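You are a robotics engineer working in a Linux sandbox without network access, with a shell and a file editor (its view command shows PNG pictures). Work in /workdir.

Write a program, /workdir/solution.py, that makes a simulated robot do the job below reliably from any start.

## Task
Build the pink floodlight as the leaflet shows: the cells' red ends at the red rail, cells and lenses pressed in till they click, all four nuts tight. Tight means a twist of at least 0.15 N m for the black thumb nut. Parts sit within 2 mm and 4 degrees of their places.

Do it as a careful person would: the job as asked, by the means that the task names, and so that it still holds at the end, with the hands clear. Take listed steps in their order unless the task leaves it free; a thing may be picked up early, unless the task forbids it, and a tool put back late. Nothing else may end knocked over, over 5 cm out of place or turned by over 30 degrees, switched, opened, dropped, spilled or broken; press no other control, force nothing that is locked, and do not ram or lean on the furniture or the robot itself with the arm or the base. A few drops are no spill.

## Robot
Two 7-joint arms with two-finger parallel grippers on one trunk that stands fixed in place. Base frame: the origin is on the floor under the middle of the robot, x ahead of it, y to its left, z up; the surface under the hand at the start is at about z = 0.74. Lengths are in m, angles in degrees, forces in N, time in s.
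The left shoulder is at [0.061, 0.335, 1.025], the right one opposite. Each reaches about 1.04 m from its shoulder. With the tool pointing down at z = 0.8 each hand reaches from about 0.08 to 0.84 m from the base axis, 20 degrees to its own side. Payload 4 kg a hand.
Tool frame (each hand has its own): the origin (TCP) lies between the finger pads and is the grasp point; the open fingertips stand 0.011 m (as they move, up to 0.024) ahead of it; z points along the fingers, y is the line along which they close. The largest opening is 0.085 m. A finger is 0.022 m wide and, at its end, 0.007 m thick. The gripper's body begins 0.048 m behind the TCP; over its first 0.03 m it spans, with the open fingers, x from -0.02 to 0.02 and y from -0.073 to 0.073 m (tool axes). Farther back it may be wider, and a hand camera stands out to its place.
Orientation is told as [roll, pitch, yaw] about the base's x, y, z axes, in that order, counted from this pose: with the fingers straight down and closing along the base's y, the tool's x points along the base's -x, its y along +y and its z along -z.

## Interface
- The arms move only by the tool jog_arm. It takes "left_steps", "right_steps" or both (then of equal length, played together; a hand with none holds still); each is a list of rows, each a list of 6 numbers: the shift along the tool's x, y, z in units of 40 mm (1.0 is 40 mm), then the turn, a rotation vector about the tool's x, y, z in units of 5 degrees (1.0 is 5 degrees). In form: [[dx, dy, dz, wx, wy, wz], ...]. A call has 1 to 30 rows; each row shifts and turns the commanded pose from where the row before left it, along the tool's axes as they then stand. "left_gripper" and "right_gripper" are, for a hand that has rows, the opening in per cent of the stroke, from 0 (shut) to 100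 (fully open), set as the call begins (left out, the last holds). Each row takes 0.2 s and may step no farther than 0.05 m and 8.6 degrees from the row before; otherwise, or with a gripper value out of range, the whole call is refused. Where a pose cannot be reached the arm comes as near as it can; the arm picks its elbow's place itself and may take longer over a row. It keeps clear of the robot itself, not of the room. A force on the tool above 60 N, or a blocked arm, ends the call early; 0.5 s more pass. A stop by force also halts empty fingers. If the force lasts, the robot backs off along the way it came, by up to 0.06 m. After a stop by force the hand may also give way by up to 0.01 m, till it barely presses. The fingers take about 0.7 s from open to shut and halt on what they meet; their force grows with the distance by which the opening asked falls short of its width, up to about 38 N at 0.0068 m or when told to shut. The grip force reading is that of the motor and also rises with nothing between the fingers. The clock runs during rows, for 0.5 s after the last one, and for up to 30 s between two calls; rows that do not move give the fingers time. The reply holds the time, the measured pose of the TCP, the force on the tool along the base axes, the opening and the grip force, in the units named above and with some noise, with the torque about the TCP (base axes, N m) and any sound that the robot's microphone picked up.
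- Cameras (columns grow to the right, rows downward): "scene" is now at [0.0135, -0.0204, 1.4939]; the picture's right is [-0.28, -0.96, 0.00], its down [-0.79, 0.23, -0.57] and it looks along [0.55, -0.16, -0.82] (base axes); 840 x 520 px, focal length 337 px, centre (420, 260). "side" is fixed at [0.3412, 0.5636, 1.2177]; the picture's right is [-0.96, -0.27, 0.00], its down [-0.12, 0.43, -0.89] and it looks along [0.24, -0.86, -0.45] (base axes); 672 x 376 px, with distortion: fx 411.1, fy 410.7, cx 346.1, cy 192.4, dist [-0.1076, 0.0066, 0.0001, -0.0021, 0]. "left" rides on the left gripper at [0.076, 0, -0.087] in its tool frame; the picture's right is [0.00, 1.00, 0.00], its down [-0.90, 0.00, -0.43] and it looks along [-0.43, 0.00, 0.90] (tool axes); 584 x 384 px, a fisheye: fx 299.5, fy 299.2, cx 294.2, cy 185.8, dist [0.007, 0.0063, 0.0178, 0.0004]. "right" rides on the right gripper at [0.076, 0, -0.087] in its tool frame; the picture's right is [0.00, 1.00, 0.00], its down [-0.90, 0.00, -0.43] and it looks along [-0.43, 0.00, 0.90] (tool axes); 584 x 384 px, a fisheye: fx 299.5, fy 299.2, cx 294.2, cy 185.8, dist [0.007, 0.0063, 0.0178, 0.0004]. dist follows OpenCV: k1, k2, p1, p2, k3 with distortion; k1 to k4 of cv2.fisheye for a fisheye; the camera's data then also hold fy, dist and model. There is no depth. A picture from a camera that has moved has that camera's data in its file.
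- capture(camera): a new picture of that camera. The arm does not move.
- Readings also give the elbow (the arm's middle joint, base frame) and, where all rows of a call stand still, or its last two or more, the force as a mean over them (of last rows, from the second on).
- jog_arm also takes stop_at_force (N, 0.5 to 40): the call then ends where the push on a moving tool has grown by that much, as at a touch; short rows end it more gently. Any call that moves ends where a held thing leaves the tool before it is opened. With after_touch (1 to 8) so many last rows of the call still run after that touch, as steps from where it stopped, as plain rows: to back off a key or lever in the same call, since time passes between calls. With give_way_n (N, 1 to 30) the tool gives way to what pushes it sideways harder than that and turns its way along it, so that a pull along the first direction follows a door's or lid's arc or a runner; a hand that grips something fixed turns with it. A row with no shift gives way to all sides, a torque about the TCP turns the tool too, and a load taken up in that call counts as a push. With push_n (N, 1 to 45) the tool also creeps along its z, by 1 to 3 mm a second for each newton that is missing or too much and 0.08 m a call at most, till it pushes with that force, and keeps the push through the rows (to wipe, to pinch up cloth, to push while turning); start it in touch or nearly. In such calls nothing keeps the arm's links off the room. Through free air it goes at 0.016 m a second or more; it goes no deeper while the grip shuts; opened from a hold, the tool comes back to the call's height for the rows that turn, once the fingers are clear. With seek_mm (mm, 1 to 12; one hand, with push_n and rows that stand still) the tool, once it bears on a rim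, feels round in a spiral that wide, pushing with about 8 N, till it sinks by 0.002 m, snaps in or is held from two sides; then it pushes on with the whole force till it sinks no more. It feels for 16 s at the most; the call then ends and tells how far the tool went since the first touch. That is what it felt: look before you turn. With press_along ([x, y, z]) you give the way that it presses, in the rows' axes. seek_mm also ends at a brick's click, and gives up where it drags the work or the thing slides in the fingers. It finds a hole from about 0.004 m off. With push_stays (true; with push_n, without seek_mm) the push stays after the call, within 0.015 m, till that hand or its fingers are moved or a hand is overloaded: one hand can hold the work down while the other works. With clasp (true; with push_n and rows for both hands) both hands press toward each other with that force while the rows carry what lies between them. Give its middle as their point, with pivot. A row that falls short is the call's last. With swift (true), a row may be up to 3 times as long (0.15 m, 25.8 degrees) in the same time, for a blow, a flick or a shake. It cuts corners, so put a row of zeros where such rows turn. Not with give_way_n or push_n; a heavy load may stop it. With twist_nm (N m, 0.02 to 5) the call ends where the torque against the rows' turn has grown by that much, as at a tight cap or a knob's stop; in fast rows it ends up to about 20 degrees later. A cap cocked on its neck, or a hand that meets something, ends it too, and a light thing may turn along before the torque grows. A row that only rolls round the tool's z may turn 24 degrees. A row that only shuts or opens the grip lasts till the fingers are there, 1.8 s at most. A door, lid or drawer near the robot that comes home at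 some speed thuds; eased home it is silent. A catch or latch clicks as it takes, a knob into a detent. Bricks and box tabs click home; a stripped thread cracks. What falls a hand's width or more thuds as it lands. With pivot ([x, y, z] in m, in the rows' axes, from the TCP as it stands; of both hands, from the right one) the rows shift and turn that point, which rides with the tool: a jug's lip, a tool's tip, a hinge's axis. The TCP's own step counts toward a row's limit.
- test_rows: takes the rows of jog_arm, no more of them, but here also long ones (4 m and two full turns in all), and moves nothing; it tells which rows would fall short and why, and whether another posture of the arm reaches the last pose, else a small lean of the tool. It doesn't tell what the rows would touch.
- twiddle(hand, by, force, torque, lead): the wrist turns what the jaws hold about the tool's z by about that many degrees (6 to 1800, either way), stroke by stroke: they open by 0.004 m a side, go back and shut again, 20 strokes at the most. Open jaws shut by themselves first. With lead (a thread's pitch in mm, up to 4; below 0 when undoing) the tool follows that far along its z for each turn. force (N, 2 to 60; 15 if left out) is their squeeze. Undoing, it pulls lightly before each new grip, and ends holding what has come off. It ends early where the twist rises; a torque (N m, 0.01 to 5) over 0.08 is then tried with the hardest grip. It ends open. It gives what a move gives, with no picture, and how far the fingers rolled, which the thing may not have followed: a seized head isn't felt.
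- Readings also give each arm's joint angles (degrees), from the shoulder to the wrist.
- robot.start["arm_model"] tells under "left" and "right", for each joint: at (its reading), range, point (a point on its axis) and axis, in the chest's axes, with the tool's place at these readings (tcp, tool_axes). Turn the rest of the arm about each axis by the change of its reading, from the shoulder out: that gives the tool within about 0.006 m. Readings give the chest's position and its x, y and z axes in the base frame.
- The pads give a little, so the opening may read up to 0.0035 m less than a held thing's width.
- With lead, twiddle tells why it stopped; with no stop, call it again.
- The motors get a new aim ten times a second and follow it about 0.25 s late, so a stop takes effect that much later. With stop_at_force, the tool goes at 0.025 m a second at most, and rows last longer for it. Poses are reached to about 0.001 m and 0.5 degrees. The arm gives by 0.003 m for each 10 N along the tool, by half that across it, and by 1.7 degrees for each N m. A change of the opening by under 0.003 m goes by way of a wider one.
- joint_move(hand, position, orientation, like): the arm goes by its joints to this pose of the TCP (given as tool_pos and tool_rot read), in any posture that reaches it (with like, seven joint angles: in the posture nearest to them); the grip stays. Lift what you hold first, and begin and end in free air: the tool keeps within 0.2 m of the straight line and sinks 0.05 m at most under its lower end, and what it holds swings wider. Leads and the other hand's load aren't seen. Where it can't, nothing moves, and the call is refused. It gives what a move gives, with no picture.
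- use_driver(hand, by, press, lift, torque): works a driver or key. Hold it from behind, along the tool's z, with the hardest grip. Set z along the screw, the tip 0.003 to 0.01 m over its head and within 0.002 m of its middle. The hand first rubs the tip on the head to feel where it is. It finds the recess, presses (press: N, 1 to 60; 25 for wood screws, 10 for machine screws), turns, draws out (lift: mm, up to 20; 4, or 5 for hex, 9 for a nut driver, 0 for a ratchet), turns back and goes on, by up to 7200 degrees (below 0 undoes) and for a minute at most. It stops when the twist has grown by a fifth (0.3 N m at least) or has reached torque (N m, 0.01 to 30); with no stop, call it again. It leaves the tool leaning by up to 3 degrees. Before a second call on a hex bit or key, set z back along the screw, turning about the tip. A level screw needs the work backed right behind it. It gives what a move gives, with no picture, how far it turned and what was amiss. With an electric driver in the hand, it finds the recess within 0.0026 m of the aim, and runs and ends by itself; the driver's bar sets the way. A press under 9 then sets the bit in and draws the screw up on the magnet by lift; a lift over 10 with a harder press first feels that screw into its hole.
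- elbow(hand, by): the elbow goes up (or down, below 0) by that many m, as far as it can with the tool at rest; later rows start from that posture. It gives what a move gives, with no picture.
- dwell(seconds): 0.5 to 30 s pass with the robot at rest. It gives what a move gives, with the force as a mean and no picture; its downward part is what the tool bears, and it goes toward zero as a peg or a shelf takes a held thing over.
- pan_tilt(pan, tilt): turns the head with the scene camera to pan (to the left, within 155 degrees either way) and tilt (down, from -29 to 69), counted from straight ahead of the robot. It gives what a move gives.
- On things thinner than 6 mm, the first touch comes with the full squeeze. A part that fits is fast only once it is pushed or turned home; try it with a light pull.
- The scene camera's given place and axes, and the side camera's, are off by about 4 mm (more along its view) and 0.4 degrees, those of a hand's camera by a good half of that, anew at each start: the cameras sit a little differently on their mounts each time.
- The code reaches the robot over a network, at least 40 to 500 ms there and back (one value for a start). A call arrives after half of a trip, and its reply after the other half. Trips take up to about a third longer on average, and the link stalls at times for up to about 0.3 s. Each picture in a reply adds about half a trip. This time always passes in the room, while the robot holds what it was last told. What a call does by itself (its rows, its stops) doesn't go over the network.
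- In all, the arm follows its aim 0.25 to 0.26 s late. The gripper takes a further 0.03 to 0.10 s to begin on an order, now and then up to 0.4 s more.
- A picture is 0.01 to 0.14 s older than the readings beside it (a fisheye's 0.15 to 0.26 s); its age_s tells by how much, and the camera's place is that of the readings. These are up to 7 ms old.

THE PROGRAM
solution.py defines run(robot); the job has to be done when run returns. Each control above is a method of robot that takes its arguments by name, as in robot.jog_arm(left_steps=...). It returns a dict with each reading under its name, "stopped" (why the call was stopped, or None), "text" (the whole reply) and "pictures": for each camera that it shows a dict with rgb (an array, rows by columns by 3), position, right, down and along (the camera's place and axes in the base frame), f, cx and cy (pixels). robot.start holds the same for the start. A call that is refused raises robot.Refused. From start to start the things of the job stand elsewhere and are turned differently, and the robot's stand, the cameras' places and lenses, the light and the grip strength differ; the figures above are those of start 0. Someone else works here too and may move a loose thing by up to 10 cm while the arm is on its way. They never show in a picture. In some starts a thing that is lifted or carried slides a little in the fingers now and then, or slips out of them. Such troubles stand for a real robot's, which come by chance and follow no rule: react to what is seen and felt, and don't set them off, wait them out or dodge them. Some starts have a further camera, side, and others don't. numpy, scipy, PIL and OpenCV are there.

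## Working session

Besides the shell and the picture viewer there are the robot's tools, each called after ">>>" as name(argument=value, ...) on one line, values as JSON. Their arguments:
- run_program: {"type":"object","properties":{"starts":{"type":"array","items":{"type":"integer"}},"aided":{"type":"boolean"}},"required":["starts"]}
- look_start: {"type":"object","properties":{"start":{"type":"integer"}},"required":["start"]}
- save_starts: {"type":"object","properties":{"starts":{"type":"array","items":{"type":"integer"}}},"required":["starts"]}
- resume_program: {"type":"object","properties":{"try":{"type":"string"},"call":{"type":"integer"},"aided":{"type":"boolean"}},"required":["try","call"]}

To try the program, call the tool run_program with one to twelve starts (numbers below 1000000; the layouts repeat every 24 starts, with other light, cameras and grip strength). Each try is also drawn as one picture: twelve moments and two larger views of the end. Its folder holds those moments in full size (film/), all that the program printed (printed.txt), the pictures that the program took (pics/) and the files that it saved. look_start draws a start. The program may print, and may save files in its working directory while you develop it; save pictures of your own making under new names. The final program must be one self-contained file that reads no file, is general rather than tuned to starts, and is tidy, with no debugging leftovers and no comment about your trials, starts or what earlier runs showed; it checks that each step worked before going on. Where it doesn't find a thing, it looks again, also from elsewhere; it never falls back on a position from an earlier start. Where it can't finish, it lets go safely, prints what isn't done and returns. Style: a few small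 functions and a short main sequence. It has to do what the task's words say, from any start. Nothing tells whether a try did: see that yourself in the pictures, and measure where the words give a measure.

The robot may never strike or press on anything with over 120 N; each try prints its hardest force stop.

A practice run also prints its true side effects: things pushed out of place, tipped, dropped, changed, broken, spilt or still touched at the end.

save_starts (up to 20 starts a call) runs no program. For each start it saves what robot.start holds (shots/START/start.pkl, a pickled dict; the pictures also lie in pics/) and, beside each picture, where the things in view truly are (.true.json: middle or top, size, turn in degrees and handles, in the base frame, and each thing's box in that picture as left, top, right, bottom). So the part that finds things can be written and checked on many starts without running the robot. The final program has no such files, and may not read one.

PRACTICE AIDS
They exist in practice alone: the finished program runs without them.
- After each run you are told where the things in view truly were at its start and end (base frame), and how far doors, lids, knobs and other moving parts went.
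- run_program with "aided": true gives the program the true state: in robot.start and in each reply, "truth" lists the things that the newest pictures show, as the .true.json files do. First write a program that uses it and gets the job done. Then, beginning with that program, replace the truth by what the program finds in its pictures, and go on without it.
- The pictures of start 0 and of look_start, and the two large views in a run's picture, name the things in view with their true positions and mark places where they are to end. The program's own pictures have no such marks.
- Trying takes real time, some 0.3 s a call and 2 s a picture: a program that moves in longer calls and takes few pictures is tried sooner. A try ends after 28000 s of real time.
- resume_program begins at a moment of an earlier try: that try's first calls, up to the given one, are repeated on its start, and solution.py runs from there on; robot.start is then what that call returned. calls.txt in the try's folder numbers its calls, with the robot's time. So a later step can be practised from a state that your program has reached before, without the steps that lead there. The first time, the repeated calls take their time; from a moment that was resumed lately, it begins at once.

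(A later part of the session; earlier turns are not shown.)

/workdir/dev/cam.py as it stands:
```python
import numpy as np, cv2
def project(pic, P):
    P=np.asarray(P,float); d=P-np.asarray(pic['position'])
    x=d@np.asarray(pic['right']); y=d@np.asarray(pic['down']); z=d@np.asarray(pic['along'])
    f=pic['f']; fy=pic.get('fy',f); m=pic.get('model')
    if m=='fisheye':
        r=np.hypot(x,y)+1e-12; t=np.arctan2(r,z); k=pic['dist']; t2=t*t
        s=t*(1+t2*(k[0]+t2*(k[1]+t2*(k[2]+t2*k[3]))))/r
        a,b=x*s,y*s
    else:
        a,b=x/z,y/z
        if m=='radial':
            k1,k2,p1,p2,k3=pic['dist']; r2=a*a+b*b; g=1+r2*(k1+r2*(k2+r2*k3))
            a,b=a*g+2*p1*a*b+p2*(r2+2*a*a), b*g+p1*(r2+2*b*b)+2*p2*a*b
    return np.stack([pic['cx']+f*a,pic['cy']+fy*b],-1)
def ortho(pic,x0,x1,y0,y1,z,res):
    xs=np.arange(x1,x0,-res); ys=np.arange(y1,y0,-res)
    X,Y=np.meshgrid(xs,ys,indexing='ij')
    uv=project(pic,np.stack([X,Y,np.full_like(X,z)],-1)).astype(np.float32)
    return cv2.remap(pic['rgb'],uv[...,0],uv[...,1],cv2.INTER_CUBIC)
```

```bash
cd /workdir && ls -la . src dev runs && cat src/1_parts.py
```

```text
.:
total 60
drwxr-xr-x  9 agent agent  4096 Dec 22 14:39 .
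drwxr-xr-x 22 root  root   4096 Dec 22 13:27 ..
drwxr-xr-x  2 agent agent  4096 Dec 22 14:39 dev
drwxr-xr-x  2 agent agent  4096 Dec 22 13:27 pics
drwxr-xr-x 10 agent agent  4096 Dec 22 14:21 runs
drwxr-xr-x 26 agent agent  4096 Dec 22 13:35 shots
-rw-r--r--  1 agent agent 17760 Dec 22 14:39 solution.py
drwxr-xr-x  2 agent agent  4096 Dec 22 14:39 src
drwxr-xr-x  3 agent agent  4096 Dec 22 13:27 start0
drwxr-xr-x  2 agent agent  4096 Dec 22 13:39 v

dev:
total 128
drwxr-xr-x 2 agent agent  4096 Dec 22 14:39 .
drwxr-xr-x 9 agent agent  4096 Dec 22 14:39 ..
-rw-r--r-- 1 agent agent   593 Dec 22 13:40 a1.py
-rw-r--r-- 1 agent agent   495 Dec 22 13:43 a2.py
-rw-r--r-- 1 agent agent  2224 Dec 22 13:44 a3.py
-rw-r--r-- 1 agent agent   443 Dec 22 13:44 a4.py
-rw-r--r-- 1 agent agent  2864 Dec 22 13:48 base.py
-rw-r--r-- 1 agent agent   953 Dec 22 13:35 cam.py
-rw-r--r-- 1 agent agent  1175 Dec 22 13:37 e1.py
-rw-r--r-- 1 agent agent  1789 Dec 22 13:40 e2.py
-rw-r--r-- 1 agent agent  1617 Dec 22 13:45 e3.py
-rw-r--r-- 1 agent agent  2058 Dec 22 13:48 e4.py
-rw-r--r-- 1 agent agent   562 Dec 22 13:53 e5.py
-rw-r--r-- 1 agent agent  1491 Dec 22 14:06 e6.py
-rw-r--r-- 1 agent agent   801 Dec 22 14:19 e7.py
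-rw-r--r-- 1 agent agent  1087 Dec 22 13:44 g0.py
-rw-r--r-- 1 agent agent   505 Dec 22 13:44 g1.py
-rw-r--r-- 1 agent agent  1991 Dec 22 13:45 g2.py
-rw-r--r-- 1 agent agent  3633 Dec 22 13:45 geo.py
-rw-r--r-- 1 agent agent   987 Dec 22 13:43 load.py
-rw-r--r-- 1 agent agent   696 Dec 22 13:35 lst.py
-rwxr-xr-x 1 agent agent   133 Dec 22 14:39 mk.sh
-rw-r--r-- 1 agent agent   457 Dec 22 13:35 mos.py
-rw-r--r-- 1 agent agent   472 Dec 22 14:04 moved.py
-rw-r--r-- 1 agent agent   801 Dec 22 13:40 rec.py
-rw-r--r-- 1 agent agent 17760 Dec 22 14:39 sol.py
-rw-r--r-- 1 agent agent  1188 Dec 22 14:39 t1.py
-rw-r--r-- 1 agent agent   522 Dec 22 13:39 tile.py

runs:
total 40
drwxr-xr-x 10 agent agent 4096 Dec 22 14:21 .
drwxr-xr-x  9 agent agent 4096 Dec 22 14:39 ..
drwxr-xr-x  4 agent agent 4096 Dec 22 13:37 003_start0
drwxr-xr-x  4 agent agent 4096 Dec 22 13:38 004_start0
drwxr-xr-x  4 agent agent 4096 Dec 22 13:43 005_start0
drwxr-xr-x  4 agent agent 4096 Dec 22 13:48 006_start0
drwxr-xr-x  4 agent agent 4096 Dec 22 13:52 007_start0
drwxr-xr-x  4 agent agent 4096 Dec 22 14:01 008_start0
drwxr-xr-x  4 agent agent 4096 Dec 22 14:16 009_start0
drwxr-xr-x  4 agent agent 4096 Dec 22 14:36 010_start0

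src:
total 28
drwxr-xr-x 2 agent agent  4096 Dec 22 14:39 .
drwxr-xr-x 9 agent agent  4096 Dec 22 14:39 ..
-rw-r--r-- 1 agent agent  7227 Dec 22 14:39 1_parts.py
-rw-r--r-- 1 agent agent 10533 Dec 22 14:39 2_vision.py
"""Builds the pink floodlight: cells, lamp board, lenses, filter, frame, thumb nuts.

The head camera finds the parts roughly. The hand cameras, calibrated on the
lenses, measure them by fitting their outlines: on the bench, in the fingers
and in the case. Poses are 4x4 matrices in the base frame, in metres.
"""
from collections import namedtuple
from itertools import product

import cv2
import numpy as np
from numpy.linalg import inv, norm
from scipy import ndimage
from scipy.optimize import least_squares
from scipy.spatial.transform import Rotation

MM = 0.001
UP = np.array([0.0, 0.0, 1.0])
BENCH = 0.74                    # rough height of the bench; the calibration refines it


class Failed(Exception):
    """A step did not work."""


# ---------------------------------------------------------------- geometry

def pose(place=(0, 0, 0), yaw=0.0, pitch=0.0, roll=0.0):
    T = np.eye(4)
    T[:3, :3] = Rotation.from_euler('xyz', [roll, pitch, yaw], degrees=True).as_matrix()
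    T[:3, 3] = place
    return T


def nudge(x):
    """The small motion of x[:3] millimetres and the rotation vector x[3:6] in degrees."""
    T = np.eye(4)
    T[:3, :3] = cv2.Rodrigues(np.radians(np.array(x[3:6], float)))[0]
    T[:3, 3] = np.multiply(x[:3], MM)
    return T


def apply(T, points):
    return np.asarray(points) @ T[:3, :3].T + T[:3, 3]


def raised(T, height):
    T = T.copy()
    T[2, 3] += height
    return T


def turned(T, rotvec):
    """T turned about its own origin by a rotation vector in base axes (radians)."""
    T = T.copy()
    T[:3, :3] = cv2.Rodrigues(np.array(rotvec, float))[0] @ T[:3, :3]
    return T


def wrap(angle, period=360):
    return (angle + period / 2) % period - period / 2


def heading(vector):
    return np.degrees(np.arctan2(vector[1], vector[0]))


def angle_between(a, b):
    return np.degrees(np.arccos(np.clip(a @ b / (norm(a) * norm(b)), -1, 1)))


def apart(A, B):
    """The level distance between two poses."""
    return norm(A[:2, 3] - B[:2, 3])


# ---------------------------------------------------------------- the parts

# A tone is a typical colour and the mix of r, g, b that drops at its outline.
GREY = np.array([1, 1, 1]) / 3
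TONES = {'dark': ((50, 50, 54), -GREY), 'black': ((12, 12, 12), -1.5 * GREY),
         'dot': ((110, 130, 145), -GREY), 'glass': ((180, 198, 215), GREY),
         'white': ((205, 205, 200), GREY), 'steel': ((150, 150, 155), GREY),
         'mat': ((105, 120, 116), GREY), 'red': ((175, 40, 40), (1, -0.7, -0.1)),
         'pink': ((175, 55, 130), (0.7, -0.7, 0)), 'blue': ((45, 120, 185), (-0.7, 0, 0.7)),
         'green': ((45, 115, 65), (-1, 1, 0)), 'yellow': ((210, 180, 50), (0.3, 0.3, -0.8))}

# A shape is a convex body. It hides the outlines of shapes in its own and in lower layers.
Shape = namedtuple('Shape', 'points tone layer traced', defaults=(0, True))

# top: the height of the face seen from above. period: the turn after which it looks the same.
# grips: (turn of the fingers' closing line from the part's y, width there, reluctance).
# floor: how low the fingertips may reach. entry: the height over its seat at which it
# first can touch. press: the force that clicks it in.
Part = namedtuple('Part', 'name shapes top period grips floor entry press',
                  defaults=((), 0, 0, 0))


def slab(a, b, low, high, r=0.0, at=(0, 0)):
    """The corners of a box with half sides a and b and corner radius r, given in mm."""
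    t = np.radians(np.arange(0, 91, 15))
    arc = np.c_[a - r + r * np.cos(t), b - r + r * np.sin(t)]
    rim = np.vstack([arc * sign for sign in product((1, -1), (1, -1))]) + at
    return np.unique([(x, y, z) for x, y in rim for z in (low, high)], axis=0) * MM


def drum(r, low, high, at=(0, 0)):
    return slab(r, r, low, high, r, at)


def roller(r, start, end):
    """A cylinder that lies along x."""
    return apply(pose((0, 0, r * MM), pitch=90), drum(r, start, end))


BAYS = [(0, -38), (0, 38), (0, 0)]
SOCKETS = list(product((24, -24), (0, 40, -40)))
STUDS = list(product((42, -42), (-86, 86)))
SEAT = {'cell': 8 * MM, 'board': 28 * MM, 'lens': 30 * MM, 'filter': 49 * MM,
        'frame': 56 * MM, 'nut': 67 * MM}
NUT_HOME = 61 * MM
THREAD_PITCH = 1 * MM
ALL_ROUND = range(0, 180, 15)

CELL = Part('cell', [Shape(roller(9, -32.5, 18), 'blue'), Shape(roller(9, 19, 32.5), 'red')],
            12 * MM, 360, [(0, 18 * MM, 0)], 4 * MM, 14 * MM, 16)
BOARD = Part('board', [Shape(slab(47, 67, 0, 2, 3), 'green'),
                       *[Shape(drum(14, 2, 2, at), 'dark', 1, False) for at in SOCKETS],
                       *[Shape(drum(7, 2.3, 2.3, at), 'white', 2) for at in SOCKETS],
                       *[Shape(drum(2.8, 2.3, 2.3, at), 'yellow', 3) for at in SOCKETS],
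                       Shape(slab(6, 28, 2, 17), 'steel', 4, False)],
             2 * MM, 180, [(90, 12 * MM, 0), (0, 56 * MM, 12)], 8.3 * MM, 29 * MM)
LENS = Part('lens', [Shape(drum(10.9, 16.8, 16.8), 'glass'), Shape(drum(3.4, 18.4, 18.4), 'dot', 1)],
            18.4 * MM, 0, [(turn, 21.6 * MM, 0) for turn in ALL_ROUND], 7 * MM, 7 * MM, 10)
FILTER = Part('filter', [Shape(slab(51, 71, 0, 2.7, 3), 'pink')],
              3 * MM, 180, [(90, 6 * MM, 0), (0, 40 * MM, 12)], 4.3 * MM, 8 * MM)
FRAME = Part('frame', [Shape(slab(56, 97.8, 0, 5, 9), 'dark'),
                       Shape(slab(43, 62, 5, 5), 'mat', 1, False),
                       Shape(slab(55, 6, 5, 22), 'dark', 2, False)],
             5 * MM, 180, [(0, 12 * MM, 0)], 7.5 * MM, 15 * MM)
NUT = Part('nut', [Shape(drum(12.6, 6.5, 16.5), 'dark'), Shape(drum(3.6, 16.6, 16.6), 'black', 1)],
           16.6 * MM, 0, [(turn, 24 * MM, 0) for turn in ALL_ROUND], 6 * MM, 4 * MM)


def case_showing(*inside):
    """The case as it looks with these shapes uppermost in it."""
    walls = [Shape(slab(54.5, 74.5, 0, 56, 4), 'dark')]
    posts = [Shape(drum(8, 0, 56, at), 'dark') for at in STUDS]
    return Part('case', walls + posts + list(inside), 56 * MM, 180)


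OPEN_CASE = case_showing(Shape(slab(5, 56, 12, 24.5, at=(39, 0)), 'red', 1))._replace(period=360)
CASE_WITH_BOARD = case_showing(Shape(slab(42, 62, 30, 30), 'green', 1, False))
CASE_WITH_FILTER = case_showing(Shape(slab(51, 71, 52, 52), 'pink', 1, False))
CLOSED_CASE = Part('case', [Shape(slab(54.5, 74.5, 0, 56, 4), 'dark', -1, False),
                            Shape(slab(56, 97.8, 56, 61, 9), 'dark'),
                            Shape(slab(43, 62, 61, 61), 'pink', 1),
                            Shape(slab(55, 6, 61, 78), 'dark', 2, False)], 61 * MM, 180)


def tip_length(gap):
    """How far the fingertips stand ahead of the TCP at this opening."""
    return np.interp(gap, [0.02, 0.04, 0.06, 0.085], [0.0242, 0.0225, 0.0186, 0.011])


def gripper_bodies(gap):
    """The fingers, their links and the palm as convex bodies in the tool frame."""
    g, tip = gap / 2 / MM, tip_length(gap) / MM
    pad = slab(11.5, 4, tip - 38, tip, at=(0, g + 4))
    back = slab(8, 4, tip - 38, tip - 4, at=(0, g + 11))
    links = np.vstack([slab(20, 14, tip - 50, tip - 39, at=(0, g + 17)),
                       slab(20, 30, -70, -70, at=(0, 40))])
    side = [pad, back, links]
    return side + [body * (1, -1, 1) for body in side] + [slab(36, 45, -80, -66)]
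```

```bash
cd /workdir && cat src/2_vision.py && cat dev/base.py dev/rec.py dev/load.py dev/mk.sh dev/t1.py
```

```text
# ---------------------------------------------------------------- seeing

def camera_pose(picture):
    T = np.eye(4)
    T[:3] = np.column_stack([picture[key] for key in ('right', 'down', 'along', 'position')])
    return T


class View:
    """A picture, the pose of its camera and a mask of what is hidden in it."""

    def __init__(self, picture, camera, tool=None):
        self.rgb = np.asarray(picture['rgb'], np.float32)
        self.camera, self.tool = camera, tool
        self.focal = np.array([picture['f'], picture.get('fy', picture['f'])])
        self.centre = np.array([picture['cx'], picture['cy']])
        self.fisheye = picture.get('model') == 'fisheye'
        self.dist = picture.get('dist', np.zeros(5))
        self.hidden = np.zeros(self.rgb.shape[:2], np.uint8)

    def pixels(self, points):
        local = (np.asarray(points) - self.camera[:3, 3]) @ self.camera[:3, :3]
        side, depth = norm(local[..., :2], axis=-1) + 1e-12, np.maximum(local[..., 2], 1e-3)
        if self.fisheye:
            r, terms = np.arctan2(side, depth), self.dist
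        else:
            r, terms = side / depth, self.dist[:2]
        r = r * (1 + sum(k * r ** (2 * i + 2) for i, k in enumerate(terms)))
        return self.centre + self.focal * local[..., :2] * (r / side)[..., None]

    def flat(self, points):
        """Where a pinhole camera would show the points: straight edges stay straight."""
        local = (points - self.camera[:3, 3]) @ self.camera[:3, :3]
        return self.focal * local[:, :2] / np.maximum(local[:, 2:], 2e-3)

    def outline(self, body):
        """The corners on the outline of a convex body, points along it, and their tangents."""
        order = cv2.convexHull(self.flat(body).astype(np.float32), returnPoints=False)[:, 0]
        corners = body[np.append(order, order[0])]
        run = np.r_[0, np.cumsum(norm(np.diff(self.pixels(corners), axis=0), axis=1) + 1e-6)]
        count = int(np.clip(run[-1] / 4, 20, 300))
        at = np.interp((np.arange(count) + 0.5) / count * run[-1], run, np.arange(len(run)))
        tangents = np.diff(corners, axis=0)[at.astype(int)]
        return corners, corners[at.astype(int)] + tangents * (at % 1)[:, None], tangents

    def hide(self, bodies):
        for body in bodies:
            polygon = self.pixels(self.outline(body)[1]).round().astype(np.int32)
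            cv2.fillPoly(self.hidden, [polygon], 1)
            cv2.polylines(self.hidden, [polygon], True, 1, 5)

    def shows(self, pixels):
        pixels = np.float32(pixels).reshape(-1, pixels.shape[-2], 2)
        clear = np.pad(1 - self.hidden[3:-3, 3:-3], 3)
        return cv2.remap(clear, pixels, None, cv2.INTER_NEAREST).squeeze() > 0

    def from_above(self, middle, span, step):
        """The picture laid onto a level plane: its colours, places and what is in view."""
        x, y = [np.arange(-half, half, step) for half in np.broadcast_to(span, 2)]
        places = np.stack(np.meshgrid(x, y, [0.0], indexing='ij'), -1)[:, :, 0] + middle
        pixels = np.float32(self.pixels(places))
        blur = max(0.3, 0.4 * step * self.focal[0] / norm(middle - self.camera[:3, 3]))
        rgb = cv2.remap(cv2.GaussianBlur(self.rgb, (0, 0), blur), pixels, None, cv2.INTER_LINEAR)
        return rgb, places, self.shows(pixels)


def contrasts(rgb):
    """Brightness and two colour differences, on a scale that the light's strength only shifts."""
    mix = [[0.33, 1.0, -0.6], [0.34, -1.0, -0.6], [0.33, 0.0, 1.2]]
    return np.float32(np.log(np.float32(rgb) + 20) @ mix)


def sketch(part, yaw, slant, step):
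    """The part on the mat, as View.from_above shows it to a camera that looks along slant."""
    extent = max(norm(shape.points[:, :2], axis=1).max() for shape in part.shapes)
    half = int((extent + 7 * MM) / step)
    image = np.full((6 * half + 3, 6 * half + 3, 3), TONES['mat'][0], np.uint8)
    for shape in sorted(part.shapes, key=lambda shape: shape.layer):
        points = apply(pose(yaw=yaw), shape.points)
        level = points[:, :2] - (points[:, 2:] - part.top) * slant[:2] / slant[2]
        corners = np.int32((level[:, ::-1] / step * 3 + 3 * half + 1).round())
        cv2.fillConvexPoly(image, cv2.convexHull(corners), TONES[shape.tone][0])
    return cv2.resize(image, (2 * half + 1,) * 2, interpolation=cv2.INTER_AREA)


def detect(view, part, foot, span, least=0.45):
    """Rough poses of all that looks like the part within span of foot: [(score, pose)], best first."""
    extent = max(norm(shape.points[:, :2], axis=1).max() for shape in part.shapes)
    step = np.clip(extent / 20, 1.2 * MM, 3 * MM)
    slant = foot + part.top * UP - view.camera[:3, 3]
    rgb, places, seen = view.from_above(foot + part.top * UP, np.add(span, extent + 0.01), step)
    if not seen.any():
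        return []
    rgb[~seen] = np.median(rgb[seen], axis=0)
    image, blur = contrasts(rgb), max(0.5, 0.8 * norm(slant) / view.focal[0] / step)
    yaws, scores = np.arange(0, max(part.period, 1), 6), []
    for yaw in yaws:
        model = contrasts(cv2.GaussianBlur(sketch(part, yaw, slant, step), (0, 0), blur))
        model -= model.mean(axis=(0, 1))
        strength = cv2.matchTemplate(image, model, cv2.TM_CCORR) / (model ** 2).sum()
        likeness = cv2.matchTemplate(image, model, cv2.TM_CCOEFF_NORMED)
        scores.append(np.pad(likeness * np.clip(2 * strength, 0, 1), len(model) // 2))
    best, turn, found = np.max(scores, axis=0), np.argmax(scores, axis=0), []
    while best.max() > least and len(found) < 12:
        at = np.unravel_index(best.argmax(), best.shape)
        found.append((best[at], pose(places[at] - part.top * UP, yaws[turn[at]])))
        best[norm(places - places[at], axis=-1) < max(0.018, 0.6 * extent)] = 0
    return found


def inside(polygon, points, margin):
    """Which points lie in a closed convex polygon that is grown by margin."""
    sides = np.diff(polygon, axis=0)
    outward = sides[:, ::-1] * (1, -1) / (norm(sides, axis=1, keepdims=True) + 1e-9)
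    return (((points[:, None] - polygon[:-1]) * outward).sum(axis=2) < margin).all(axis=1)


Edges = namedtuple('Edges', 'view tone points normals pixels sought')


def find_edges(view, part, T, reach):
    """Seeks the picture's edges within reach pixels of the outlines of the part at T."""
    outlines = [view.outline(apply(T, shape.points)) for shape in part.shapes]
    polygons = [view.flat(corners) for corners, _, _ in outlines]
    offsets, found = np.arange(-reach - 1.5, reach + 1.6, 0.2), []
    for shape, (_, points, tangents) in zip(part.shapes, outlines):
        if not shape.traced:
            continue
        pixels = view.pixels(points)
        keep = view.shows(pixels)
        for other, polygon in zip(part.shapes, polygons):
            if other is not shape and other.layer >= shape.layer:
                keep &= ~inside(polygon, view.flat(points), 1.5)
        if not keep.any():
            continue
        points, pixels = points[keep], pixels[keep]
        normals = (view.pixels(points + 0.01 * tangents[keep]) - pixels)[:, ::-1] * (1, -1)
        normals /= norm(normals, axis=1, keepdims=True) + 1e-12
        across = np.float32(pixels[:, None] + normals[:, None] * offsets[:, None])
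        profile = cv2.remap(view.rgb, across, None, cv2.INTER_CUBIC, borderMode=cv2.BORDER_REPLICATE)
        drop = -5 * ndimage.gaussian_filter1d(profile @ TONES[shape.tone][1], 3, order=1, mode='nearest')
        peaks = (drop == ndimage.maximum_filter1d(drop, 5)) & (abs(offsets) <= reach) & (drop > 2.5)
        merit = drop * peaks * view.shows(across) * np.exp(-0.5 * (offsets / reach) ** 2)
        hit = merit.max(axis=1) > 0
        found.append(Edges(view, shape.tone, apply(inv(T), points[hit]), normals[hit],
                           across[hit, merit.argmax(axis=1)[hit]], len(points)))
    return found


def misfit(edges, T):
    return ((edges.view.pixels(apply(T, edges.points)) - edges.pixels) * edges.normals).sum(axis=1)


def agreement(found, T):
    """The share of the outlines at which the pictures show an edge; each tone counts alike."""
    shares = []
    for tone in {edges.tone for edges in found}:
        alike = [edges for edges in found if edges.tone == tone]
        met = sum((abs(misfit(edges, T)) < 1.0).sum() for edges in alike)
        shares.append(met / max(10, sum(edges.sought for edges in alike)))
    return np.mean(shares) if shares else 0.0


def fit(views, part, guess, doubt, reach=8, axes=None):
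    """Fits the part's outlines to the views and returns its pose and their agreement.

    doubt tells how far the guess may be off along and about the given axes (mm, degrees).
    """
    axes = guess if axes is None else axes
    local, scale, x = inv(axes) @ guess, np.append(doubt, 0.3), np.zeros(7)

    def posed(x):
        return axes @ nudge(x * scale) @ local

    def errors(x):
        return np.concatenate([misfit(edges, posed(x)) for edges in found]) + x[6] * scale[6]

    for radius in (reach, max(2, 0.6 * reach), max(2, 0.3 * reach), 1.5):
        found = [edges for view in views for edges in find_edges(view, part, posed(x), radius)]
        if sum(len(edges.points) for edges in found) < 8:
            return guess, 0.0
        now = errors(x)
        slopes = np.column_stack([(errors(x + 1e-3 * d) - now) / 1e-3 for d in np.eye(7)])
        change = np.zeros(7)
        for width in np.geomspace(radius, radius / 4, 8):
            weights = 1 / (1 + ((now + slopes @ change) / width) ** 2) / (0.1 + 0.003 * len(now))
            change = -np.linalg.solve(slopes.T * weights @ slopes + np.eye(7), slopes.T * weights @ now + x)
        x = x + change
    return posed(x), agreement(found, posed(x))


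def clearance_map(view, middle, span, step, ignore=()):
    """For each place on the bench, the distance to the nearest thing that is not bare mat.

    ignore lists bodies that are taken to be bare mat.
    """
    rgb, places, seen = view.from_above(middle, span, step)
    image = contrasts(cv2.GaussianBlur(rgb, (0, 0), 0.8))
    greyish = seen & (norm(image[..., 1:] - contrasts(TONES['mat'][0])[1:], axis=-1) < 0.2)
    off = image - np.median(image[greyish if greyish.any() else seen], axis=0)
    bare = ~seen | (abs(off[..., 0]) < 0.33) & (norm(off[..., 1:], axis=-1) < 0.12)
    for body in ignore:
        polygon = view.flat(view.outline(body)[0])
        bare |= inside(polygon, view.flat(places.reshape(-1, 3)), 0).reshape(bare.shape)
    return places, ndimage.distance_transform_edt(np.pad(bare, 1))[1:-1, 1:-1] * step


import numpy as np, cv2, pickle, time
from scipy.spatial.transform import Rotation as Rot
DOWN = np.diag([-1.0, 1.0, -1.0])
def rpy(r): return Rot.from_euler('xyz', r, degrees=True).as_matrix() @ DOWN
def down(yaw, pitch=0, roll=0): return rpy([roll, pitch, yaw])
class Arm:
    def __init__(s, robot, name):
        s.robot, s.name = robot, name
        s.take(robot.start); s.sync()
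    def sync(s): s.cp, s.cR = s.p.copy(), s.R.copy()
    def home(s, p):
        s.take(s.robot.joint_move(hand=s.name, position=p, orientation=[0, 0, 180], like=[0, 20, 0, 90, 0, 70, 0])); s.cp, s.cR = np.array(p), down(180)
    def take(s, r):
        s.r = r
        s.p = np.array(r[s.name + '_tool_pos']); s.R = rpy(r[s.name + '_tool_rot'])
        s.f = np.array(r[s.name + '_ft_force']); s.gap = r[s.name + '_finger_gap']
        return r
    def show(s, tag=''):
        r = s.r; n = s.name
        extra = [l for l in r['text'].split('\n') if not l.startswith(('left_', 'right_', 'time', 'chest', 'head'))]
        J = lambda v: ' '.join('%g' % x for x in v)
        print(tag, 't', r['time'], '|', J(np.array(r[n + '_tool_pos']) * 1000), '|', J(r[n + '_tool_rot']), 'F', J(r[n + '_ft_force']), 'M', J(r[n + '_moment']), 'gap %.1f' % (r[n + '_finger_gap'] * 1000), r[n + '_grip_force'], 'E', J(((s.p - s.cp) * 1000).round(1)), J(np.degrees(Rot.from_matrix(s.R @ s.cR.T).as_rotvec()).round(1)), *[e[:30] if 'changed by' in e else e for e in extra if 'joints allow' not in e])
    def rows(s, way, step=0.04, turn=7.5):
        p, R, out = s.cp, s.cR, []
        for p1, R1 in way:
            p1 = np.asarray(p1, float); R1 = R if R1 is None else R1
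            w = Rot.from_matrix(R.T @ R1).as_rotvec()
            n = max(1, int(np.ceil(max(np.linalg.norm(p1 - p) / step, np.degrees(np.linalg.norm(w)) / turn))))
            dR = Rot.from_rotvec(w / n).as_matrix()
            for i in range(n):
                out.append([*(R.T @ (p1 - p) / n / 0.04), *(np.degrees(w) / n / 5)]); R = R @ dR
            p = p1
        return [[float(v) for v in r] for r in out]
    def jog(s, rows, grip=None, **kw):
        if grip is not None: kw[s.name + '_gripper'] = float(np.clip(grip / 0.085 * 100, 0, 100))
        for i in range(0, len(rows), 30):
            r = s.take(s.robot.jog_arm(**{s.name + '_steps': rows[i:i + 30]}, **kw))
            for w in rows[i:i + 30]:
                s.cp = s.cp + s.cR @ w[:3] * 0.04; s.cR = s.cR @ Rot.from_rotvec(np.radians(w[3:]) * 5).as_matrix()
            if r['stopped'] or 'push_n' in kw: s.cp[2] = s.p[2]
            if r['stopped']: break
        return r
    def go(s, p, R=None, step=0.04, **kw):
        return s.jog(s.rows([(p, R)], step), **kw)
    def still(s, n=1, **kw):
        return s.jog([[0.0] * 6] * n, **kw)
    def pic(s):
        r = s.last = s.robot.capture(camera=s.name)
        return r['pictures'][s.name]

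import pickle as _pickle, time as _time
class Recorder:
    def __init__(s, robot):
        s._r = robot; s.start = robot.start; s.Refused = robot.Refused; s.log = []
        s._add('start', {}, robot.start); s.t0 = _time.time()
    def _add(s, name, kw, r):
        d = dict(r); d['pictures'] = {c: {k: v for k, v in p.items() if k != 'rgb'} for c, p in r.get('pictures', {}).items()}
        s.log.append((name, kw, d))
        if r.get('truth'): s.truth = r['truth']
    def __getattr__(s, name):
        def call(**kw):
            r = getattr(s._r, name)(**kw); s._add(name, kw, r); return r
        return call
_run = run
def run(robot):
    rec = Recorder(robot)
    try: _run(rec)
    finally:
        _pickle.dump(rec.log, open('log.pkl', 'wb')); print('real', round(_time.time() - rec.t0))
import glob,json,pickle,os,numpy as np
from PIL import Image
np.set_printoptions(precision=2,suppress=True,linewidth=200)
def rundir(n): return glob.glob(f'/workdir/runs/{int(n):03d}_*')[0]
def load(n,rgb=True):
    """list of captured pictures with the last readings"""
    d=rundir(n); log=pickle.load(open(d+'/log.pkl','rb'))
    files=sorted([f for f in glob.glob(d+'/pics/*.png') if not os.path.basename(f).startswith('000_')],key=lambda f:int(os.path.basename(f).split('_')[0]))
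    out=[];last=None
    for i,(name,kw,r) in enumerate(log):
        if 'left_tool_pos' in r: last=r
        if name!='start':
            for c,p in r['pictures'].items():
                p=dict(p); p['cam']=c; p['read']=last; p['call']=i; p['truth']=r.get('truth'); out.append(p)
    files=files[-len(out):] if out else []
    for p,f in zip(out,files):
        assert p['cam'] in f,(p['cam'],f)
        p['file']=f
        if rgb: p['rgb']=np.array(Image.open(f).convert('RGB'))
    return out,log
#!/bin/bash
# mk.sh [extra dev files...]: builds solution.py
cd /workdir; cat src/*.py > dev/sol.py; cat src/*.py "$@" > solution.py
from sol import *
import pickle,json,glob,time,sys
N={'floodlight case':OPEN_CASE,'lamp board':BOARD,'pink filter':FILTER,'front frame':FRAME,'lithium cell':CELL,'lamp lens':LENS,'black thumb nut':NUT}
for s in range(0,24,2):
    d=pickle.load(open(f'shots/{s}/start.pkl','rb')); p=d['pictures']['scene']; v=View(p,camera_pose(p))
    th={(t['name'],tuple(t['centre'])):t for f in glob.glob(f'shots/{s}/pics/*.true.json') for t in json.load(open(f))['things']}.values()
    out=[];t0=time.time()
    for n,part in N.items():
        if part is OPEN_CASE: f=detect(v,part,np.array([.65,0,.74]),(.3,.6)); c=f[0][1][:3,3]
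        else: f=detect(v,part,c-[.09,0,0],(.21,.5))
        tt=[t for t in th if t['name']==n]; good=[];bad=[]
        for sc,T in f:
            m=[t for t in tt if norm(T[:2,3]-t['centre'][:2])<.025 and (not part.period or abs(wrap(heading(T[:,0])-t['yaw']-90,part.period))<15 or t['tilt']>90)]
            (good if m else bad).append(sc)
            if m: tt.remove(m[0])
        out.append(f"{part.name} {'MISS ' if tt else ''}{min(good,default=0):.2f}/"+','.join('%.2f'%b for b in bad[:2 if part is NUT else 1]))
    print(s,' '.join(out),round(time.time()-t0,1))
```

View /workdir/start0/pics/000_scene.png

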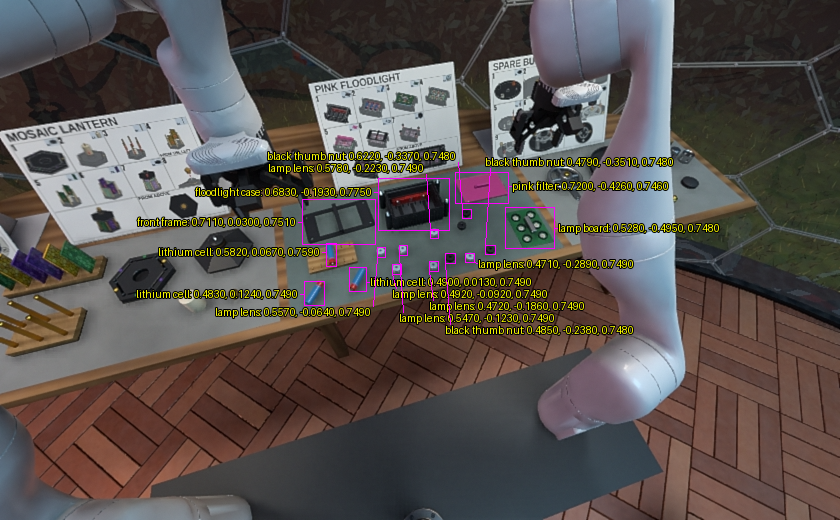

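```bash
cd /workdir && cat dev/e4.py dev/e6.py dev/e7.py dev/a3.py dev/lst.py; ls v | head -50; ls runs/007_start0/pics | head -80
```

```text
def truth(robot, *names):
    for t in robot.truth:
        if any(n in t['name'] for n in names) and (t['centre'][2] > .76): print('   T', t['name'], t['centre'], t['yaw'], t['tilt'], t['foot_top_z'])
C = np.array([.6832, -.1932])
def pick(R, xy, yaw, z, g):
    R.go([*R.cp[:2], .87]); R.go([*xy, .87], down(yaw), grip=g); R.go([*xy, z + .02]); R.go([*xy, z], step=.005); R.still(1, grip=0); R.show('grip'); R.go([*xy, .87])
def put(R, xy, yaw, z0, z1, g, name, push=0, free=True):
    R.go([*xy, .87], down(yaw)); R.go([*xy, z0]); R.still(3); R.show('over ' + name); R.pic(); truth(R.robot, name)
    R.go([*xy, z1], step=.002, stop_at_force=4); R.show('touch')
    for i in range(push):
        R.jog([[0, 0, .025, 0, 0, 0]]); R.show('push')
        if R.f[2] > 22: break
    if free:
        R.go([*xy, R.p[2]]); R.still(1, grip=g); R.go([*xy, .86]); R.pic(); truth(R.robot, name, 'case')
def run(robot):
    L, R = Arm(robot, 'left'), Arm(robot, 'right')
    L.home([0.42, 0.40, 1.0]); R.home([0.42, -0.45, 1.0])
    pick(R, (.5278, -.4947), 177.7, .7725, .022)
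    put(R, C, 90, .83, .78, .02, 'board')
    pick(R, (.5470, -.1227), 180, .772, .04)
    put(R, C + [-.024, .04], 180, .82, .79, .03, 'lens', 10)
    pick(R, (.7201, -.4254), 88.4, .7685, .03)
    put(R, C, 90, .84, .81, .02, 'filter')
    R.go([.7, -.1, .87], down(184))
    lean = lambda yaw, a: down(yaw) @ Rot.from_euler('y', a, degrees=True).as_matrix()
    R.go([.7106, .0301, .87], lean(184.06, 15), grip=.03); R.show('lean'); R.go([.7106, .0301, .79]); R.go([.7106, .0301, .772], step=.005); R.still(1, grip=0); R.show('grip')
    R.go([.7106, .0301, .87]); R.go([*C, .87], lean(180, 15)); R.go([*C, .85]); R.still(3); R.show('over frame'); R.pic(); truth(robot, 'frame', 'case')
    R.go([*C, .82], step=.002, stop_at_force=4); R.show('touch'); R.still(1, grip=.03); R.go([*C, .87]); R.pic(); truth(robot, 'frame', 'case')
    pick(R, (.4788, -.3512), 180, .770, .045)
    put(R, C + [-.042, -.086], 180, .848, .82, .03, 'nut', 0, False)
    R.pic(); truth(robot, 'nut', 'case')
def truth(robot, *names):
    for t in robot.truth:
        if any(n in t['name'] for n in names) and (t['centre'][2] > .76): print('   T', t['name'], t['centre'], t['yaw'], t['tilt'], t['foot_top_z'])
def run(robot):
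    L, R = Arm(robot, 'left'), Arm(robot, 'right')
    R.cp[:2] = .6412, -.2792; R.cR = down(180)
    lean = lambda yaw, a: down(yaw) @ Rot.from_euler('y', a, degrees=True).as_matrix()
    L.go([.683, -.108, .86], lean(140, 25), grip=.006); L.show('L')
    L.go([.683, -.108, .80], step=.004, stop_at_force=4); L.show('L'); L.go(L.cp - [0, 0, .005]); L.still(3); L.show('L')
    turn = lambda a, step=22: [[0, 0, a / 360 / 40 / int(np.ceil(abs(a) / step)) * (a > 0), 0, 0, a / 5 / int(np.ceil(abs(a) / step))]] * int(np.ceil(abs(a) / step))
    Z = [[0.0] * 6]
    R.jog(turn(160) + Z * 3); R.show('first')
    for i in range(9):
        R.jog(Z * 3 + turn(-320), grip=.034); t = R.r['time']
        R.jog(Z * 3 + turn(320) + Z * 3, grip=.0205, twist_nm=.1); R.show('stroke'); print(round(time.time() - robot.t0), R.r['left_ft_force'])
        if R.r['stopped']: break
    R.pic(); truth(robot, 'nut', 'case')
    R.cR = down(R.r['right_tool_rot'][2])
    R.jog(Z * 3, grip=.034); R.go(R.cp, down(250)); R.jog(Z * 5); R.show('free'); R.jog(Z * 5, grip=0); R.show('grip'); R.pic(); truth(robot, 'nut', 'case')
    for i in range(14):
        R.jog(turn(3) + Z * 5); R.show('tight')
        if abs(R.r['right_moment'][2]) > .4: break
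    R.pic(); truth(robot, 'nut', 'case')
def truth(robot, *names):
    print('  T', [(t['centre'], t['yaw']) for t in robot.truth if any(n in t['name'] for n in names) and (t['centre'][2] > .76)])
def run(robot):
    L, R = Arm(robot, 'left'), Arm(robot, 'right')
    Z = [[0.0] * 6]
    L.jog(Z * 8, push_n=15, push_stays=True); L.show('L')
    R.jog(Z * 3, grip=0); R.show('grip')
    def tq(tag):
        m = [R.r['right_moment'][2]] + [R.take(robot.dwell(seconds=.5))['right_moment'][2] for _ in range(3)]
        print(tag, R.r['right_tool_rot'][2], m, R.gap, R.f, R.r['left_ft_force'], R.r.get('heard')); return np.mean(m)
    for i in range(16):
        R.jog([[0, 0, 0, 0, 0, .8]] * 2); m = tq('tight')
        if i % 4 == 3: R.pic(); truth(robot, 'nut', 'case')
        if abs(m) > .8: break
    R.pic(); truth(robot, 'nut', 'case')
from base import *
from load import *
from cam import *
from scipy.optimize import least_squares
from scipy import ndimage as ndi
pics,log=load(5)
def fix(p,x):
    C=np.stack([p['right'],p['down'],p['along']],1); q=dict(p)
    q['position']=p['position']+C@x[:3]/1000; C=C@Rot.from_rotvec(np.radians(x[3:6])).as_matrix()
    q['right'],q['down'],q['along']=C.T
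    if len(x)>6: q['f']=p['f']*(1+x[6]/100); q['fy']=p['fy']*(1+x[7]/100); q['cx']=p['cx']+x[8]; q['cy']=p['cy']+x[9]; q['dist']=p['dist']+np.array([x[10]/100,0,0,0])
    return q
def ray(p,uv):
    a=(uv[0]-p['cx'])/p['f']; b=(uv[1]-p['cy'])/p['fy']; td=np.hypot(a,b); t=td; k=p['dist']
    for _ in range(10): t2=t*t; t=td/(1+t2*(k[0]+t2*(k[1]+t2*(k[2]+t2*k[3]))))
    return np.sin(t)/td*(a*p['right']+b*p['down'])+np.cos(t)*p['along']
def hit(p,uv,z):
    d=ray(p,uv); return p['position']+d*(z-p['position'][2])/d[2]
if __name__=='__main__':
    obs=[];pts=[]
    for i,p in enumerate(pics):
        if p['cam']!='right': continue
        im=p['rgb'].astype(float); y=np.minimum(im[...,0],im[...,1])-im[...,2]
        lab,n=ndi.label((y>60)&(im[...,1]>130))
        for j in range(1,n+1):
            m=lab==j
            if m.sum()<8 or m.sum()>400: continue
            m=ndi.binary_dilation(m,iterations=2); w=np.clip(y-15,0,None)*m
            c=np.array(ndi.center_of_mass(w))[::-1]; P=hit(p,c,0.743)
            if abs(P[0]-.528)>.06 or abs(P[1]+.495)>.04 or ray(p,c)[2]>-0.6 or min(c[0],c[1],583-c[0],383-c[1])<10: continue
            k=[k for k,Q in enumerate(pts) if np.linalg.norm(Q-P)<.012]
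            if not k: pts.append(P);k=[len(pts)-1]
            obs.append((i,k[0],c))
    print(len(obs),len(pts))
    for n in (6,11):
        def res(x):
            P=np.array(pts)+x[n:].reshape(-1,3)/1000
            return np.concatenate([project(fix(pics[i],x[:n]),P[k])-c for i,k,c in obs])
        s=least_squares(res,np.zeros(n+3*len(pts)),loss='soft_l1',f_scale=0.4)
        r=res(s.x).reshape(-1,2); print(s.x[:n],r.std(0)); print((np.array(pts)*1000+s.x[n:].reshape(-1,3)).T)
        print(np.sqrt(np.diag(np.linalg.inv(s.jac.T@s.jac)))[:n]*r.std())
        print([(i,r[[o[0]==i for o in obs]].mean(0)) for i in sorted({o[0] for o in obs})])
import json,glob,pickle,collections
for s in range(24):
    d=pickle.load(open(f'shots/{s}/start.pkl','rb'))
    things={}
    for f in glob.glob(f'shots/{s}/pics/*.true.json'):
        for t in json.load(open(f))['things']:
            things[(t['name'],tuple(t['centre']))]=t
    print('---',s,list(d['pictures']),d['left_tool_pos'],d['right_tool_pos'],d['head pan, tilt'],d['chest position'],dict(collections.Counter(k[0] for k in things)))
    for k,t in things.items():
        if k[0] not in('lamp lens','black thumb nut'): print('  ',t['name'],t['centre'],t['size'],t['yaw'],t['tilt'],t['foot_top_z'], [kk for kk in t if kk not in('name','centre','size','yaw','tilt','foot_top_z','box')])
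a.png
b.png
c.png
m0.png
m1.png
000_left.json
000_left.png
000_right.json
000_right.png
000_scene.json
000_scene.png
000_side.json
000_side.png
016_right.json
016_right.png
022_right.json
022_right.png
034_right.json
034_right.png
052_right.json
052_right.png
064_right.json
064_right.png
070_right.json
070_right.png
083_right.json
083_right.png
088_right.json
088_right.png
100_right.json
100_right.png
102_right.json
102_right.png
```

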